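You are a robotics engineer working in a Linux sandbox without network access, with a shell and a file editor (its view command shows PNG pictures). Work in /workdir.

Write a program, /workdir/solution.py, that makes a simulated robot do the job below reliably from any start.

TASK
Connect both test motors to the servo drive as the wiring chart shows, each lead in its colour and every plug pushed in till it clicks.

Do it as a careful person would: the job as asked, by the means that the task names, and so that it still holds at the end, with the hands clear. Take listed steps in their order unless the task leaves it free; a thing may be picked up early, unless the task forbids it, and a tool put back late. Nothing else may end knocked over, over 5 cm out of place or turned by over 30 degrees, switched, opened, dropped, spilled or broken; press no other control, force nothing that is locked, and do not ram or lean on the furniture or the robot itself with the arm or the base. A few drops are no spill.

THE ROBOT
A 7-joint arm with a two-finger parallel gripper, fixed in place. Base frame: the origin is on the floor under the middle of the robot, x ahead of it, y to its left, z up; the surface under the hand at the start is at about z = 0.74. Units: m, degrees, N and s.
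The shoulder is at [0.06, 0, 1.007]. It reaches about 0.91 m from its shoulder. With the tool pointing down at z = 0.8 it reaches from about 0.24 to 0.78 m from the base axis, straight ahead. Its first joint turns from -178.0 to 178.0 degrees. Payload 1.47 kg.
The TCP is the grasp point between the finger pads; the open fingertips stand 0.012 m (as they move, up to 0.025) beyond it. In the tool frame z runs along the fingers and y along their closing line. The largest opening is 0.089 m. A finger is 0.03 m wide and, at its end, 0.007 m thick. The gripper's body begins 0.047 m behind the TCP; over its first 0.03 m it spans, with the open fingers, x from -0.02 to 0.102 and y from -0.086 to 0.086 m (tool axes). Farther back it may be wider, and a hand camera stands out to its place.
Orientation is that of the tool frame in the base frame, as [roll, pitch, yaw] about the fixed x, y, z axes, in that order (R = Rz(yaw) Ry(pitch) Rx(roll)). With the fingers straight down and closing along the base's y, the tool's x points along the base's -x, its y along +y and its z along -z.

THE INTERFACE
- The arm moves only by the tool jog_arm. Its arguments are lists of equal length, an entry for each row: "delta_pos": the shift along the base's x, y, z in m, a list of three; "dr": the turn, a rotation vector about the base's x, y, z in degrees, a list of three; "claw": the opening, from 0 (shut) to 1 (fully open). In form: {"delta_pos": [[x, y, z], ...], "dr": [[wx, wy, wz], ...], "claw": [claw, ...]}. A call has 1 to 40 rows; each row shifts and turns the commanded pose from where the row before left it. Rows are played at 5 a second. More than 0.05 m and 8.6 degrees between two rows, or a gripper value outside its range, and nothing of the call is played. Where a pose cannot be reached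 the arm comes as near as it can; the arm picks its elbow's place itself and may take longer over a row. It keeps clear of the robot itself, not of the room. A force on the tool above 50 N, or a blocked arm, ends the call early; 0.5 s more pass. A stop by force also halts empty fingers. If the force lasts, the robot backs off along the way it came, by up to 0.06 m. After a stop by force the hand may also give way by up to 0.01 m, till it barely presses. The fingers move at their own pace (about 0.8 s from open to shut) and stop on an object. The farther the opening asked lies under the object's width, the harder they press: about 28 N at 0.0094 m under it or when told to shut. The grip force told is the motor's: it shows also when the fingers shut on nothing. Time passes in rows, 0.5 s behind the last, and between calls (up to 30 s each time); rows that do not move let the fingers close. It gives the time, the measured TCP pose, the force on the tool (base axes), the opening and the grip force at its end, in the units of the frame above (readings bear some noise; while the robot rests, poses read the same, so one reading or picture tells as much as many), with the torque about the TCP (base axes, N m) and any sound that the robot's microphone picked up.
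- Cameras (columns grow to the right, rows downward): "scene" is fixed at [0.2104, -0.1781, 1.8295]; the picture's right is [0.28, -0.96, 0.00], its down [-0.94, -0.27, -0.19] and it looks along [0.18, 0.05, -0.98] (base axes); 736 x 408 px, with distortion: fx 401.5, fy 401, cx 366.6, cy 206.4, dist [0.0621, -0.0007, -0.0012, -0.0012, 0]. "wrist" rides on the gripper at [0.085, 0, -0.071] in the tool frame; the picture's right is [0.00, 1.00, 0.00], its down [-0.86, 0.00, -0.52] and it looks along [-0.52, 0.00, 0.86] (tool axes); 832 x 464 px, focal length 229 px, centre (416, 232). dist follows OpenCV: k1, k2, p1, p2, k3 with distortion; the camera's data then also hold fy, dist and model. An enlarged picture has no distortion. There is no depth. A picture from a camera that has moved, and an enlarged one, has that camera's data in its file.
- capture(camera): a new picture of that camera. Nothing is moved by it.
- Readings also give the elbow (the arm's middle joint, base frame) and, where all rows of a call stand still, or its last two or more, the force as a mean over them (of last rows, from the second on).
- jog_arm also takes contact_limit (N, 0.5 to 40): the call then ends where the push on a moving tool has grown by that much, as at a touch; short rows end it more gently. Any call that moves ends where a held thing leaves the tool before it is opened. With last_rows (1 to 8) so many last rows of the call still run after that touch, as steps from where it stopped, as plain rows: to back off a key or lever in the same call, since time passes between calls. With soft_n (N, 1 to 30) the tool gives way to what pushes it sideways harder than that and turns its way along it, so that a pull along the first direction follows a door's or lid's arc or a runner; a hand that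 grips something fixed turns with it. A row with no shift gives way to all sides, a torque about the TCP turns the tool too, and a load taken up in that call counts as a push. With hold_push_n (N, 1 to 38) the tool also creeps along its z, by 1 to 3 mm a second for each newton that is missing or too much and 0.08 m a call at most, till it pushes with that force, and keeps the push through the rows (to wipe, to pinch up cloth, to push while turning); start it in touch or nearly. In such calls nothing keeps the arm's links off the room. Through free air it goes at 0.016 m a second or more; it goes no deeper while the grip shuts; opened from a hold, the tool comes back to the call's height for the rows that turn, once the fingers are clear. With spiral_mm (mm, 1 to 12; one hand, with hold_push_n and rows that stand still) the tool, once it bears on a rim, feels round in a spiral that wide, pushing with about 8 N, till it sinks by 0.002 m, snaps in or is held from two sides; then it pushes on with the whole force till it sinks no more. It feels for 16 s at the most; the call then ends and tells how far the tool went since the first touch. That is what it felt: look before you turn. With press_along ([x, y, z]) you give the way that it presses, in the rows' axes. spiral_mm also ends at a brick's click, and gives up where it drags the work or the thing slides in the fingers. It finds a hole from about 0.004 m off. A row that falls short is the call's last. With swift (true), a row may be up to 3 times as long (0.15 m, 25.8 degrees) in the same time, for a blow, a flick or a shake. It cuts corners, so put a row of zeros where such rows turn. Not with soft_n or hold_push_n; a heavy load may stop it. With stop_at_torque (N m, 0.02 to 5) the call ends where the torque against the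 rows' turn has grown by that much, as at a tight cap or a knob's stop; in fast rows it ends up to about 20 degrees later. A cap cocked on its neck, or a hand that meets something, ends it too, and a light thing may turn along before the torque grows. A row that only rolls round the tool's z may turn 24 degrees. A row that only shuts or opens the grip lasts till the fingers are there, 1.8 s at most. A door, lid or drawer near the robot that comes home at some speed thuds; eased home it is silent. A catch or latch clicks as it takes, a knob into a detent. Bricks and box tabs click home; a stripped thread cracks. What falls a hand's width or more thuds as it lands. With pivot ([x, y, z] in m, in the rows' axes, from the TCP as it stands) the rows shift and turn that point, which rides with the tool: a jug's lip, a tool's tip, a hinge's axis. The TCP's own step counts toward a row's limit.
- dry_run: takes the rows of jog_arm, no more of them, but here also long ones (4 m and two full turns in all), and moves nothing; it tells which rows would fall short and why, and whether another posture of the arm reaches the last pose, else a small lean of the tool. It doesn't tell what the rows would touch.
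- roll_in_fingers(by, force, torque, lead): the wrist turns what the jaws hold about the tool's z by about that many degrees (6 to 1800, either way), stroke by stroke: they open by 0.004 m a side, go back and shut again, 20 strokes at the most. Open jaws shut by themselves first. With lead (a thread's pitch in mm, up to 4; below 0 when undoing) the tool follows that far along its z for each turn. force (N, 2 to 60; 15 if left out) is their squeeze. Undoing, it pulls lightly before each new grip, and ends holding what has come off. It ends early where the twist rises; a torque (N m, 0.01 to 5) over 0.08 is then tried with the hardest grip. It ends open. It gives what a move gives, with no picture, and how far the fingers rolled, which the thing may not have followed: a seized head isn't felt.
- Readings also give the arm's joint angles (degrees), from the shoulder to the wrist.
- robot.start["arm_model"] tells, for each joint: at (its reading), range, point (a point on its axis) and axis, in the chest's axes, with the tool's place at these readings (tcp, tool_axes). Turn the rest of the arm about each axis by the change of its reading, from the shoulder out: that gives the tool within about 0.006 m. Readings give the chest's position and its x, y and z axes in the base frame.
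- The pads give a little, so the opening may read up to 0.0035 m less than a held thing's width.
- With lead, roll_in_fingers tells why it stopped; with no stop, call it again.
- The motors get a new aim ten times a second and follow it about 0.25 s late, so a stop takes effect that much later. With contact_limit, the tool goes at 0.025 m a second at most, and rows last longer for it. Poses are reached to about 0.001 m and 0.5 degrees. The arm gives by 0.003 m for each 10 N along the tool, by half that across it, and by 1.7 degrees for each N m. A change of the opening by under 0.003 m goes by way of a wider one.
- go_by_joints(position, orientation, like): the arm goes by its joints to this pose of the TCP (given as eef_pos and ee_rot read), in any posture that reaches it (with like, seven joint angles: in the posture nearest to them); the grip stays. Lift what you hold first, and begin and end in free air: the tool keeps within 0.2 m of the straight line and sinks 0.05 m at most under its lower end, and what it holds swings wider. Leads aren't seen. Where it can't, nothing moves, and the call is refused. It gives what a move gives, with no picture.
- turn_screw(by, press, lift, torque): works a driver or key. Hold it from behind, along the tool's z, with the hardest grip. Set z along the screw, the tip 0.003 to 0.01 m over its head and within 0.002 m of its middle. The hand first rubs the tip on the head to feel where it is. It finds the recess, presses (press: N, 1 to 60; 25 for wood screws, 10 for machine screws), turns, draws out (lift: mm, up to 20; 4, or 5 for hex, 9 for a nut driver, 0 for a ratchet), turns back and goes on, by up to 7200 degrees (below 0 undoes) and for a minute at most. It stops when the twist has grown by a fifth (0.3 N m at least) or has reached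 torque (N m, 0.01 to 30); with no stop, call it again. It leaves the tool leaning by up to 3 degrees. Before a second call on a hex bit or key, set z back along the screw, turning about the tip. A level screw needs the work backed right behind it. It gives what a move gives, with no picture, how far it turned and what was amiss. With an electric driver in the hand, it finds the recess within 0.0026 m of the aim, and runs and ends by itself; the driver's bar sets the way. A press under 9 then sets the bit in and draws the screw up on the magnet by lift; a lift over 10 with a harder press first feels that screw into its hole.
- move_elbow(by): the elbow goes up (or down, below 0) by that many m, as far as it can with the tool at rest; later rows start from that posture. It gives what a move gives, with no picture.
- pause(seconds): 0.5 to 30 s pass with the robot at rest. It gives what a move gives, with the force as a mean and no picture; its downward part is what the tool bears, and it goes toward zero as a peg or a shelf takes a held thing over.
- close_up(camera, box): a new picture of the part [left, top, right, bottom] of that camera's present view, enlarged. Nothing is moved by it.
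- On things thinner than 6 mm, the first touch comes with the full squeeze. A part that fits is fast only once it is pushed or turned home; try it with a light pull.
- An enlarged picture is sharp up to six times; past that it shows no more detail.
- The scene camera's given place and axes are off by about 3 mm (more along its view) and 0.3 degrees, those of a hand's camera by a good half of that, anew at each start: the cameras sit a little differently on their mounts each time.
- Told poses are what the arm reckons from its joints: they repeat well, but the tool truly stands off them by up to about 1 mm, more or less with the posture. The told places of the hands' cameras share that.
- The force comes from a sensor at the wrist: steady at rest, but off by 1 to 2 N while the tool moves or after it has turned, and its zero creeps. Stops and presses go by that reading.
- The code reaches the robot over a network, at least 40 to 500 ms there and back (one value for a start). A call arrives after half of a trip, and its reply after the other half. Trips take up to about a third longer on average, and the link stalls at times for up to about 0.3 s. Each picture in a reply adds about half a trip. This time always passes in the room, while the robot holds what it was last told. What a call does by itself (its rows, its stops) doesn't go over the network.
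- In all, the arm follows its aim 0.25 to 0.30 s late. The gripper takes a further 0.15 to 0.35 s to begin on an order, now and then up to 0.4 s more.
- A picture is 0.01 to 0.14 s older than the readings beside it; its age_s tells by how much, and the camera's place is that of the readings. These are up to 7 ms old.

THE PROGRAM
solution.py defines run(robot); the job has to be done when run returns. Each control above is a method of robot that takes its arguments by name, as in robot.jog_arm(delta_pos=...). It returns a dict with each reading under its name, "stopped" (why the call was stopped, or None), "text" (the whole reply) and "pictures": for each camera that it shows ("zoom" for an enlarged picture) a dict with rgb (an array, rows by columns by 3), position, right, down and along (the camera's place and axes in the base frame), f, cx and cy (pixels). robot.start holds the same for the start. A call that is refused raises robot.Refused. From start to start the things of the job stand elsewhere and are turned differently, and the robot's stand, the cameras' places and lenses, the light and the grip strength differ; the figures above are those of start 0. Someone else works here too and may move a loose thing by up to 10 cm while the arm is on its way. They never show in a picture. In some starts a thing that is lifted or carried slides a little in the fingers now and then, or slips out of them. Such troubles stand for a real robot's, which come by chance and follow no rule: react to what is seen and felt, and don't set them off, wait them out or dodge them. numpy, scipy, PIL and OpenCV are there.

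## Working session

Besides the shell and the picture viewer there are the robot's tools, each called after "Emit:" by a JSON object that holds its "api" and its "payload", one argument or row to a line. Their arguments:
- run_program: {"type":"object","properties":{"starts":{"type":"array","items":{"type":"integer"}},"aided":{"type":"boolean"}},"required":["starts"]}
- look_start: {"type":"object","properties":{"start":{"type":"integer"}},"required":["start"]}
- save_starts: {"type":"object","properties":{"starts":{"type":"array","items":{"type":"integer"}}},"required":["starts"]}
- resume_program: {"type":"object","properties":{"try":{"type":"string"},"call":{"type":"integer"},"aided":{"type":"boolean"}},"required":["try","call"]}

Start 0 reads:
t: 0.0
eef_pos: [0.472, 0.2492, 1.1141]
ee_rot: [180.0, -0.1, 180.0]
contact_force: [0.0, 0.0, 0.0]
torque: [0.0, 0.0, 0.0]
grip_width: 0.0887
grasp_force: 0.1
joint angles: [23.8, 1.5, 7.5, 91.0, -0.2, 87.6, -148.7]
elbow: [0.112, 0.03, 1.2989]
chest position: [-0.0001, 0.0001, 1.0069]
chest axes: [[1.0, 0.0, 0.0], [0.0, 1.0, 0.0], [0.0, 0.0, 1.0]]
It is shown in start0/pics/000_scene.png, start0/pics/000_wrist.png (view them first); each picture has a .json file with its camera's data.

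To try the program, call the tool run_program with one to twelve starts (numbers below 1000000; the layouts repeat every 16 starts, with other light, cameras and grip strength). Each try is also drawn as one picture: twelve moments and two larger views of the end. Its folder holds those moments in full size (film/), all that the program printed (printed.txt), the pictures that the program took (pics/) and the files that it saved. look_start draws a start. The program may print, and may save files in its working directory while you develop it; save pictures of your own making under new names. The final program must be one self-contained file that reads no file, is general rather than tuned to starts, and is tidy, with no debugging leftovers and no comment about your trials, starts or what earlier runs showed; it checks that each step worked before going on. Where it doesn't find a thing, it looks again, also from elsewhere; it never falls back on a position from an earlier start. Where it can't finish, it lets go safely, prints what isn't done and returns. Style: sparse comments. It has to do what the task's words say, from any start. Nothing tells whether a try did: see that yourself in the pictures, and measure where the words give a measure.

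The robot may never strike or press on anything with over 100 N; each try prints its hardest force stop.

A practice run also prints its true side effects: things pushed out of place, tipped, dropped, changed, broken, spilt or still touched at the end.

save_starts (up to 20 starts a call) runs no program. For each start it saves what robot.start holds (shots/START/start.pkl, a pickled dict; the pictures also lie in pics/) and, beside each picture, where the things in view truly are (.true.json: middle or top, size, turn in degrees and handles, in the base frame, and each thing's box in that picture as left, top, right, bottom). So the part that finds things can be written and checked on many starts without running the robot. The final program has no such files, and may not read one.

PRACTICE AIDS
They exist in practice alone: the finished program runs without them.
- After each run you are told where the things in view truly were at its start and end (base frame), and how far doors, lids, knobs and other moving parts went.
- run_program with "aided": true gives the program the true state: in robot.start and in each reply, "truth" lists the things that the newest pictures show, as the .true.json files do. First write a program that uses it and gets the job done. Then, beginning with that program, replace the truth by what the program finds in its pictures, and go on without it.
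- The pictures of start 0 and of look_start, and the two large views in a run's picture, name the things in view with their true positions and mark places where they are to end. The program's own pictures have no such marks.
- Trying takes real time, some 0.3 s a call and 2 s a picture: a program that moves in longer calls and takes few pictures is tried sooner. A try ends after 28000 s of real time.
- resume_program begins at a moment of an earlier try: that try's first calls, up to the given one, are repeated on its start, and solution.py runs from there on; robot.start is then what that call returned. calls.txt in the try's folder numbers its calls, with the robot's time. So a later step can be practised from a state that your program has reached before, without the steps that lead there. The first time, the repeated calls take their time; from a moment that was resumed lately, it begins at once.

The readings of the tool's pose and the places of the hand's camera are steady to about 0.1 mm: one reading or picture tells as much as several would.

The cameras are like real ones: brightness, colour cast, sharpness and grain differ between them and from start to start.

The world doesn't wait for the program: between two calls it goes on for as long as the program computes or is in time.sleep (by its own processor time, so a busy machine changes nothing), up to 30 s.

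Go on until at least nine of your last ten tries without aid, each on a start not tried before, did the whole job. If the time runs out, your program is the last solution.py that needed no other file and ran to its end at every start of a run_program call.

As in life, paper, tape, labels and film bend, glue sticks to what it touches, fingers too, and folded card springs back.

```bash
cd /workdir; ls -laR . | head -50; cat start0/pics/*.json; nproc; free -g
```

```text
.:
total 16
drwxr-xr-x  4 agent agent 4096 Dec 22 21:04 .
drwxr-xr-x 22 root  root  4096 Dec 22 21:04 ..
drwxr-xr-x  2 agent agent 4096 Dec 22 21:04 pics
drwxr-xr-x  3 agent agent 4096 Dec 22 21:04 start0

./pics:
total 8
drwxr-xr-x 2 agent agent 4096 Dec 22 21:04 .
drwxr-xr-x 4 agent agent 4096 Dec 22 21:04 ..

./start0:
total 12
drwxr-xr-x 3 agent agent 4096 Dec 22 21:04 .
drwxr-xr-x 4 agent agent 4096 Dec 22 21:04 ..
drwxr-xr-x 2 agent agent 4096 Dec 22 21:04 pics

./start0/pics:
total 1032
drwxr-xr-x 2 agent agent   4096 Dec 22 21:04 .
drwxr-xr-x 3 agent agent   4096 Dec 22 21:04 ..
-rw-r--r-- 1 agent agent    278 Jan  1  1970 000_scene.json
-rw-r--r-- 1 agent agent 436063 Jan  1  1970 000_scene.png
-rw-r--r-- 1 agent agent    189 Jan  1  1970 000_wrist.json
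-rw-r--r-- 1 agent agent 600884 Jan  1  1970 000_wrist.png
{"position": [0.2104, -0.1781, 1.8295], "right": [0.2789, -0.9603, 0.0], "down": [-0.9431, -0.2739, -0.1887], "along": [0.1812, 0.0526, -0.982], "f": 401.5, "cx": 366.6, "cy": 206.4, "fy": 401.0, "dist": [0.0621, -0.0007, -0.0012, -0.0012, 0], "model": "radial", "age_s": 0.017}{"position": [0.387, 0.2484, 1.1851], "right": [-0.0, 1.0, 0.001], "down": [0.8566, -0.0005, 0.516], "along": [0.516, 0.0009, -0.8566], "f": 228.8, "cx": 416.0, "cy": 232.0, "age_s": 0.041}2
               total        used        free      shared  buff/cache   available
Mem:               3           0           3           0           0           3
Swap:              0           0           0
```

View /workdir/start0/pics/000_scene.png

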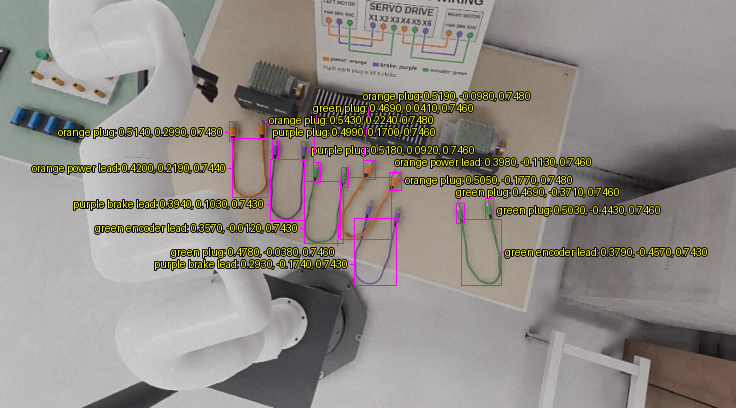

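View /workdir/start0/pics/000_wrist.png

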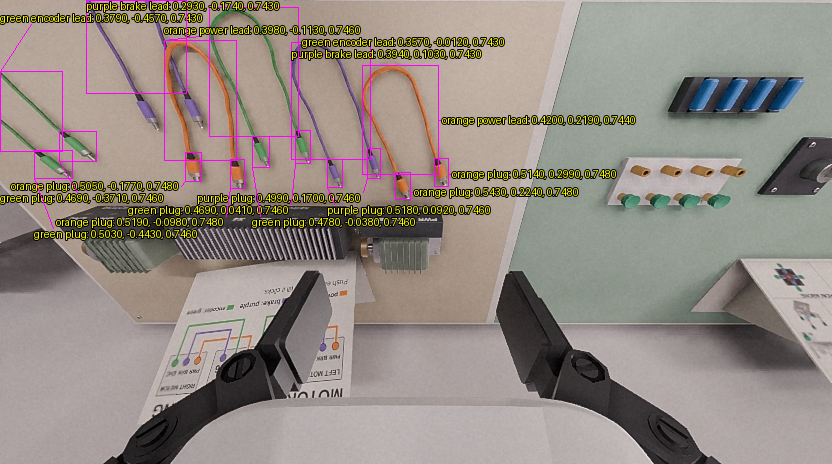

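Emit:
{"api": "save_starts", "payload": {
  "starts": [0,1,2,3,4,5,6,7,8,9,10,11,12,13,14,15]
}}

```text
shots/0: start.pkl, pics/000_scene.true.json, pics/000_wrist.true.json
shots/1: start.pkl, pics/000_scene.true.json, pics/000_wrist.true.json
shots/2: start.pkl, pics/000_scene.true.json, pics/000_wrist.true.json
shots/3: start.pkl, pics/000_scene.true.json, pics/000_wrist.true.json
shots/4: start.pkl, pics/000_scene.true.json, pics/000_wrist.true.json
shots/5: start.pkl, pics/000_scene.true.json, pics/000_wrist.true.json
shots/6: start.pkl, pics/000_scene.true.json, pics/000_wrist.true.json
shots/7: start.pkl, pics/000_scene.true.json, pics/000_wrist.true.json
shots/8: start.pkl, pics/000_scene.true.json, pics/000_wrist.true.json
shots/9: start.pkl, pics/000_scene.true.json, pics/000_wrist.true.json
shots/10: start.pkl, pics/000_scene.true.json, pics/000_wrist.true.json
shots/11: start.pkl, pics/000_scene.true.json, pics/000_wrist.true.json
shots/12: start.pkl, pics/000_scene.true.json, pics/000_wrist.true.json
shots/13: start.pkl, pics/000_scene.true.json, pics/000_wrist.true.json
shots/14: start.pkl, pics/000_scene.true.json, pics/000_wrist.true.json
shots/15: start.pkl, pics/000_scene.true.json, pics/000_wrist.true.json
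```

Emit:
{"api": "look_start", "payload": {
  "start": 1
}}

```text
t: 0.0
eef_pos: [0.3951, 0.2422, 1.0628]
ee_rot: [179.9, 0.0, 179.9]
contact_force: [0.0, 0.0, 0.0]
torque: [0.0, 0.0, 0.0]
grip_width: 0.0888
grasp_force: 0.1
joint angles: [45.8, -13.0, -8.9, 114.8, -2.0, 78.1, -142.2]
elbow: [0.0549, -0.0169, 1.3041]
chest position: [0.0, -0.0001, 1.0069]
chest axes: [[1.0, 0.0002, 0.0], [-0.0002, 1.0, 0.0], [0.0, 0.0, 1.0]]
pictures: runs/002_start1/pics/000_scene.png, runs/002_start1/pics/000_wrist.png
```

```bash
cd /workdir; ls -R shots/0; python3 -c "
import json,pickle
for t in json.load(open('shots/0/pics/000_scene.true.json')): print(t)
d=pickle.load(open('shots/0/start.pkl','rb'))
for k,v in d.items():
    if k!='pictures': print(k,v)
for k,v in d['pictures'].items():
    print(k,{a:b for a,b in v.items() if a!='rgb'})
"; cat shots/0/pics/000_scene.true.json | head -c 3000; python3 -V; pip list 2>/dev/null
```

```text
shots/0:
pics
start.pkl

shots/0/pics:
000_scene.json
000_scene.png
000_scene.true.json
000_wrist.json
000_wrist.png
000_wrist.true.json
time_s
things
stopped None
text t: 0.0
eef_pos: [0.472, 0.2492, 1.1141]
ee_rot: [180.0, -0.1, 180.0]
contact_force: [0.0, 0.0, 0.0]
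torque: [0.0, 0.0, 0.0]
grip_width: 0.0887
grasp_force: 0.1
joint angles: [23.8, 1.5, 7.5, 91.0, -0.2, 87.6, -148.7]
elbow: [0.112, 0.03, 1.2989]
chest position: [-0.0001, 0.0001, 1.0069]
chest axes: [[1.0, 0.0, 0.0], [0.0, 1.0, 0.0], [0.0, 0.0, 1.0]]
t 0.0
eef_pos [0.472, 0.2492, 1.1141]
ee_rot [180.0, -0.1, 180.0]
contact_force [0.0, 0.0, 0.0]
torque [0.0, 0.0, 0.0]
grip_width 0.0887
grasp_force 0.1
joint angles [23.8, 1.5, 7.5, 91.0, -0.2, 87.6, -148.7]
elbow [0.112, 0.03, 1.2989]
chest position [-0.0001, 0.0001, 1.0069]
chest axes [[1.0, 0.0, 0.0], [0.0, 1.0, 0.0], [0.0, 0.0, 1.0]]
arm_model {'at': [23.75, 1.52, 7.54, 91.0, -0.19, 87.57, -148.7], 'range': [[-175.0, 175.0], [-116.0, 118.0], [-175.0, 175.0], [-3.0, 181.0], [-175.0, 175.0], [-95.0, 178.0], [-175.0, 175.0]], 'point': [[0.06, 0.0, 0.0], [0.06, 0.0, 0.0], [0.0671, 0.0031, 0.2929], [0.1119, 0.0304, 0.2915], [0.4074, 0.2097, 0.354], [0.4074, 0.2097, 0.354], [0.4722, 0.2491, 0.2569]], 'axis': [[0.0, 0.0, 1.0], [-0.4028, 0.9153, 0.0], [0.0242, 0.0107, 0.9997], [-0.5193, 0.8546, 0.0035], [0.8537, 0.519, -0.0438], [-0.5194, 0.8545, 0.0001], [-0.0011, -0.0006, -1.0]], 'slides': [False, False, False, False, False, False, False], 'tcp': [0.472, 0.249, 0.1071], 'tool_axes': [[-1.0, 0.0001, 0.0011], [0.0001, 1.0, -0.0006], [-0.0011, -0.0006, -1.0]]}
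scene {'position': array([ 0.2104, -0.1781,  1.8295]), 'right': array([ 0.2789, -0.9603,  0.    ]), 'down': array([-0.9431, -0.2739, -0.1887]), 'along': array([ 0.1812,  0.0526, -0.982 ]), 'f': 401.5, 'cx': 366.6, 'cy': 206.4, 'fy': 401.0, 'dist': array([ 0.0621, -0.0007, -0.0012, -0.0012,  0.    ]), 'model': 'radial', 'age_s': 0.017}
wrist {'position': array([0.387 , 0.2484, 1.1851]), 'right': array([-0.   ,  1.   ,  0.001]), 'down': array([ 8.566e-01, -5.000e-04,  5.160e-01]), 'along': array([ 0.516 ,  0.0009, -0.8566]), 'f': 228.8, 'cx': 416.0, 'cy': 232.0, 'age_s': 0.041}
{"time_s": 0.0, "things": [{"name": "purple brake lead", "centre": [0.394, 0.103, 0.743], "corners": [[0.33, 0.064, 0.742], [0.492, 0.086, 0.746], [0.474, 0.164, 0.746], [0.326, 0.113, 0.742]], "top_z": 0.747, "box": [270, 159, 304, 220]}, {"name": "purple plug", "centre": [0.499, 0.17, 0.746], "size": [0.013, 0.013, 0.056], "yaw": -77.0, "tilt": 90, "foot_top_z": [0.74, 0.753], "box": [272, 139, 278, 159]}, {"name": "purple plug", "centre": [0.518, 0.092, 0.746], "size": [0.013, 0.013, 0.056], "yaw": -77.0, "tilt": 90, "foot_top_z": [0.74, 0.753], "box": [301, 141, 307, 160]}, {"name": "orange power lead", "centre": [0.42, 0.219, 0.744], "corners": [[0.377, 0.166, 0.743], [0.519, 0.215, 0.748], [0.49, 0.289, 0.748], [0.353, 0.23, 0.743]], "top_z": 0.749, "box": [232, 138, 267, 197]}, {"name": "orange plug", "centre": [0.514, 0.299, 0.748], "size": [0.017, 0.017, 0.056], "yaw": -69.0, "tilt": 90, "foot_top_z": [0.74, 0.757], "box": [229, 121, 237, 141]}, {"name": "orange plug", "centre": [0.543, 0.224, 0.748], "size": [0.017, 0.017, 0.056], "yaw": -69.0, "tilt": 90, "foot_top_z": [0.74, 0.757], "box": [259, 119, 265, 139]}, {"name": "green encoder lead", "centre": [0.357, -0.012, 0.743], "corners":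 [[0.304, -0.054, 0.742], [0.452, -0.041, 0.746], [0.443, 0.038, 0.746], [0.291, 0.012, 0.742]], "top_z": 0.747, "box": [304, 181, 343, 243]}, {"name": "green plug", "centre": [0.469, 0.041, 0.746], "size": [0.013, 0.013, 0.056], "yaw": -83.0, "tilt": 90, "foot_top_z": [0.74, 0.753], "box": [313, 162, 320, 182]}, {"name": "green plug", "centre": [0.478, -0.038, 0.746], "size": [0.013, 0.013, 0.056], "yaw": -83.0, "tilt": 90, "foot_top_z": [0.74, 0.753], "box": [341, 167, 348, 187]}, {"name": "orange power lead", "centre": [0.398, -0.113, 0.746], "corners": [[0.48, -0.171, 0.748], [0.493, -0.093, 0.748], [0.335, -0.076, 0.745], [0.323, -0.116, 0.748]], "top_z": 0.749, "box": [340, 177, 391, 239]}, {"name": "orange plug", "centre": [0.519, -0.098, 0.748], "size": [0.017, 0.017, 0.056], "yaw": -101.0, "tilt": 90, "foot_top_z": [0.74, 0.757], "box": [363, 160, 375, 179]}, {"name": "orange plug", "centre": [0.505, -0.177, 0.748], "size": [0.017, 0.017, 0.056], "yaw": -104.0, "tilt": 90, "foot_top_z": [0.74, 0.757], "box": [389, 172, 401, 190]}, {"name": "green encoder lead", "centre": [0.379, -0.457, 0.743], "corners": [[0.325, -0.507, 0.742], [0.479, -0.454, 0.746], [0.446, -0.382, 0.746], [0.309, -0.466, 0.742]], "top_z": 0.747, "box": [461, 219, 501, 285]}, {"name": "green plug", "centre": [0.469, -0.371, 0.746], "size": [0.013, 0.013, 0.056], "yaw": -65.0, "tilt": 90, "foot_top_z": [0.74, 0.753], "box": [456, 203, 464, 223]}, {"name": "green plug", "centre": [0.503, -0.443, 0.746], "size": [0.013, 0.013, 0.056], "yaw": -65.0, "tilt": 90, "foot_top_z": [0.74, 0.753], "box": [485, 198, 493, 219]}, {"name": "purple brake lead", "centre": [0.293, -0.174, 0.743], "corners": [[0.228, -0.204, 0.741], [0.386, -0.21, 0.746], [0.383, -0.13, 0.746], [0.227, -0.15, Python 3.13.15
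```

View /workdir/runs/002_start1/pics/000_scene.png

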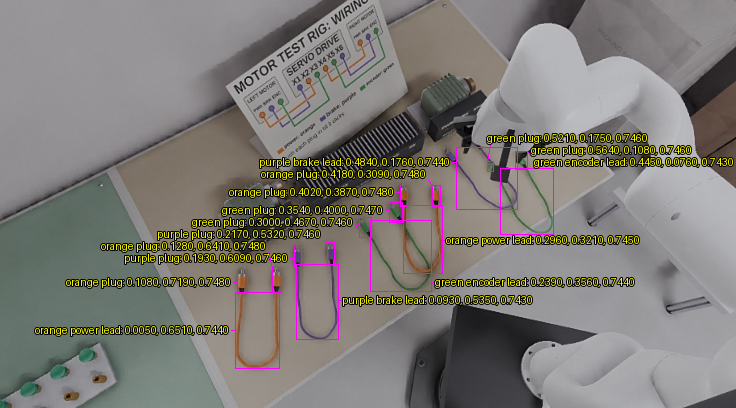

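```bash
cd /workdir; mkdir -p v; python3 -c "
import json,pickle,numpy as np,cv2,scipy,PIL
print(cv2.__version__,scipy.__version__,np.__version__,PIL.__version__)
for g in range(4):
    rows=[]
    for s in range(4*g,4*g+4):
        d=pickle.load(open(f'shots/{s}/start.pkl','rb'))
        a=d['pictures']['scene']['rgb'];b=d['pictures']['wrist']['rgb']
        p=d['pictures']['scene'];w=d['pictures']['wrist']
        print(s,a.shape,b.shape,d['eef_pos'],d['ee_rot'],d['chest position'],p['position'],p['along'],p['f'],w['f'],w['position'],w['along'],w.get('dist'))
        a=cv2.resize(a,(736,408));b=cv2.resize(b,(736,408))
        rows.append(np.hstack([a,b]))
    cv2.imwrite(f'v/all{g}.png',np.vstack(rows)[:,:,::-1])
for s in range(16):
    t=json.load(open(f'shots/{s}/pics/000_scene.true.json'))['things']
    print(s,len(t),set(x['name'] for x in t), min(x['foot_top_z'][0] for x in t if 'foot_top_z' in x), set(tuple(x['size']) for x in t if 'size' in x))
"
```

```text
4.12.0 1.16.1 2.3.5 12.3.0
0 (408, 736, 3) (464, 832, 3) [0.472, 0.2492, 1.1141] [180.0, -0.1, 180.0] [-0.0001, 0.0001, 1.0069] [ 0.2104 -0.1781  1.8295] [ 0.1812  0.0526 -0.982 ] 401.5 228.8 [0.387  0.2484 1.1851] [ 0.516   0.0009 -0.8566] None
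1 (408, 736, 3) (464, 832, 3) [0.3951, 0.2422, 1.0628] [179.9, 0.0, 179.9] [0.0, -0.0001, 1.0069] [-0.0512  0.3886  1.8163] [ 0.3481  0.075  -0.9345] 456.9 228.8 [0.3091 0.2426 1.1337] [ 5.17e-01  3.00e-04 -8.56e-01] None
2 (408, 736, 3) (464, 832, 3) [0.3897, 0.107, 1.096] [-179.9, 0.0, 179.9] [0.0, -0.0001, 1.0069] [ 0.2317 -0.3198  1.834 ] [ 0.0958  0.2448 -0.9648] 354.8 228.8 [0.3042 0.1079 1.1667] [ 0.5167 -0.0041 -0.8562] None
3 (408, 736, 3) (464, 832, 3) [0.3881, -0.1632, 1.0802] [-180.0, 0.0, -180.0] [0.0002, -0.0002, 1.0071] [0.2933 0.3134 1.7705] [ 0.1612 -0.1952 -0.9674] 388.6 228.8 [ 0.3034 -0.1637  1.1514] [ 0.5171  0.0011 -0.856 ] None
4 (408, 736, 3) (464, 832, 3) [0.4626, 0.1276, 1.0186] [179.9, 0.0, 180.0] [-0.0001, 0.0001, 1.0072] [0.0759 0.2336 1.7738] [ 0.2676  0.0879 -0.9595] 364.1 228.8 [0.3772 0.1279 1.0896] [ 0.5167  0.0011 -0.8561] None
5 (408, 736, 3) (464, 832, 3) [0.3914, -0.0236, 1.1102] [180.0, 0.1, 179.9] [0.0001, -0.0, 1.0071] [ 0.4909 -0.0155  1.7934] [-0.1076  0.295  -0.9494] 324.2 228.8 [ 0.3068 -0.0235  1.1811] [ 5.191e-01  5.000e-04 -8.547e-01] None
6 (408, 736, 3) (464, 832, 3) [0.4144, 0.2056, 1.0488] [-179.9, -0.1, -179.9] [0.0001, 0.0001, 1.0069] [-0.1409 -0.9191  1.6069] [ 0.4676  0.6511 -0.5978] 541.9 228.8 [0.3294 0.2062 1.1198] [ 5.159e-01  3.000e-04 -8.567e-01] None
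7 (408, 736, 3) (464, 832, 3) [0.4541, -0.2808, 1.0288] [180.0, 0.1, -180.0] [-0.0001, -0.0002, 1.0071] [0.2494 0.0696 1.7824] [ 0.1188 -0.1767 -0.9771] 370.1 228.8 [ 0.3686 -0.2804  1.0997] [ 0.5166 -0.     -0.8562] None
8 (408, 736, 3) (464, 832, 3) [0.4332, -0.0381, 1.0423] [-179.9, 0.1, 179.9] [0.0, -0.0001, 1.0072] [ 0.1487 -0.1434  2.1621] [ 0.1672  0.0591 -0.9841] 541.9 228.8 [ 0.3477 -0.0373  1.1129] [ 0.5173 -0.0036 -0.8559] None
9 (408, 736, 3) (464, 832, 3) [0.4381, 0.3048, 1.038] [180.0, 0.0, 180.0] [0.0, -0.0, 1.0071] [0.0421 0.3323 1.7851] [ 0.2622  0.0679 -0.9626] 386.0 228.8 [0.3539 0.3048 1.1092] [ 0.5186 -0.0022 -0.855 ] None
10 (408, 736, 3) (464, 832, 3) [0.4836, 0.2222, 1.0603] [-179.9, 0.0, 179.9] [-0.0, 0.0001, 1.0071] [ 0.0751 -0.0564  2.1692] [ 0.2403  0.1235 -0.9628] 515.8 228.8 [0.3993 0.2223 1.1312] [ 0.517  -0.0055 -0.856 ] None
11 (408, 736, 3) (464, 832, 3) [0.4238, -0.0256, 1.0998] [179.9, -0.1, -179.9] [-0.0001, 0.0001, 1.007] [-0.0177 -0.5448  1.5494] [ 0.4431  0.5289 -0.7238] 441.9 228.8 [ 0.3381 -0.0255  1.1707] [ 0.5175  0.0012 -0.8557] None
12 (408, 736, 3) (464, 832, 3) [0.2425, 0.2742, 1.0163] [179.9, 0.0, 180.0] [-0.0, 0.0001, 1.0071] [ 0.545  -0.025   1.7742] [-0.0777  0.3072 -0.9485] 321.7 228.8 [0.1576 0.2733 1.0873] [ 0.5167  0.0021 -0.8562] None
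13 (408, 736, 3) (464, 832, 3) [0.4302, 0.0314, 1.1046] [-180.0, 0.0, 179.9] [-0.0001, -0.0001, 1.0069] [0.254  0.293  1.7868] [ 0.1052 -0.2128 -0.9714] 338.5 228.8 [0.3445 0.031  1.1756] [ 0.5173 -0.0012 -0.8558] None
14 (408, 736, 3) (464, 832, 3) [0.0584, 0.3931, 1.0355] [-180.0, 0.0, 180.0] [-0.0, -0.0001, 1.0069] [0.3067 0.063  1.8043] [ 0.0647  0.2503 -0.966 ] 342.5 228.8 [-0.0269  0.3924  1.1062] [ 0.5153  0.001  -0.857 ] None
15 (408, 736, 3) (464, 832, 3) [0.4096, -0.2145, 1.0271] [180.0, -0.1, 180.0] [-0.0001, 0.0001, 1.007] [0.2588 0.1952 1.7843] [ 0.0989 -0.2488 -0.9635] 333.9 228.8 [ 0.3254 -0.2143  1.0981] [ 0.5165 -0.0011 -0.8563] None
0 16 {'green encoder lead', 'orange power lead', 'purple brake lead', 'orange plug', 'purple plug', 'green plug'} 0.74 {(0.013, 0.013, 0.056), (0.017, 0.017, 0.056)}
1 16 {'green encoder lead', 'orange power lead', 'purple brake lead', 'orange plug', 'purple plug', 'green plug'} 0.74 {(0.013, 0.013, 0.056), (0.017, 0.017, 0.056)}
2 16 {'green encoder lead', 'orange power lead', 'purple brake lead', 'orange plug', 'purple plug', 'green plug'} 0.74 {(0.013, 0.013, 0.056), (0.017, 0.017, 0.056)}
3 16 {'green encoder lead', 'orange power lead', 'purple brake lead', 'orange plug', 'purple plug', 'green plug'} 0.74 {(0.013, 0.013, 0.056), (0.017, 0.017, 0.056)}
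4 16 {'green encoder lead', 'orange power lead', 'purple brake lead', 'orange plug', 'purple plug', 'green plug'} 0.74 {(0.013, 0.013, 0.056), (0.017, 0.017, 0.056)}
5 16 {'green encoder lead', 'orange power lead', 'purple brake lead', 'orange plug', 'purple plug', 'green plug'} 0.74 {(0.013, 0.013, 0.056), (0.017, 0.017, 0.056)}
6 16 {'green encoder lead', 'orange power lead', 'purple brake lead', 'orange plug', 'purple plug', 'green plug'} 0.74 {(0.013, 0.013, 0.056), (0.017, 0.017, 0.056)}
7 16 {'green encoder lead', 'orange power lead', 'purple brake lead', 'orange plug', 'purple plug', 'green plug'} 0.74 {(0.013, 0.013, 0.056), (0.017, 0.017, 0.056)}
8 16 {'green encoder lead', 'orange power lead', 'purple brake lead', 'orange plug', 'purple plug', 'green plug'} 0.74 {(0.013, 0.013, 0.056), (0.017, 0.017, 0.056)}
9 16 {'green encoder lead', 'orange power lead', 'purple brake lead', 'orange plug', 'purple plug', 'green plug'} 0.739 {(0.013, 0.013, 0.056), (0.017, 0.017, 0.056)}
10 16 {'green encoder lead', 'orange power lead', 'purple brake lead', 'orange plug', 'purple plug', 'green plug'} 0.74 {(0.013, 0.013, 0.056), (0.017, 0.017, 0.056)}
11 16 {'green encoder lead', 'orange power lead', 'purple brake lead', 'orange plug', 'purple plug', 'green plug'} 0.74 {(0.013, 0.013, 0.056), (0.017, 0.017, 0.056)}
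12 16 {'green encoder lead', 'orange power lead', 'purple brake lead', 'orange plug', 'purple plug', 'green plug'} 0.739 {(0.013, 0.013, 0.056), (0.017, 0.017, 0.056)}
13 16 {'green encoder lead', 'orange power lead', 'purple brake lead', 'orange plug', 'purple plug', 'green plug'} 0.74 {(0.013, 0.013, 0.056), (0.017, 0.017, 0.056)}
14 16 {'green encoder lead', 'orange power lead', 'purple brake lead', 'orange plug', 'purple plug', 'green plug'} 0.74 {(0.013, 0.013, 0.056), (0.017, 0.017, 0.056)}
15 16 {'green encoder lead', 'orange power lead', 'purple brake lead', 'orange plug', 'purple plug', 'green plug'} 0.74 {(0.013, 0.013, 0.056), (0.017, 0.017, 0.056)}
```

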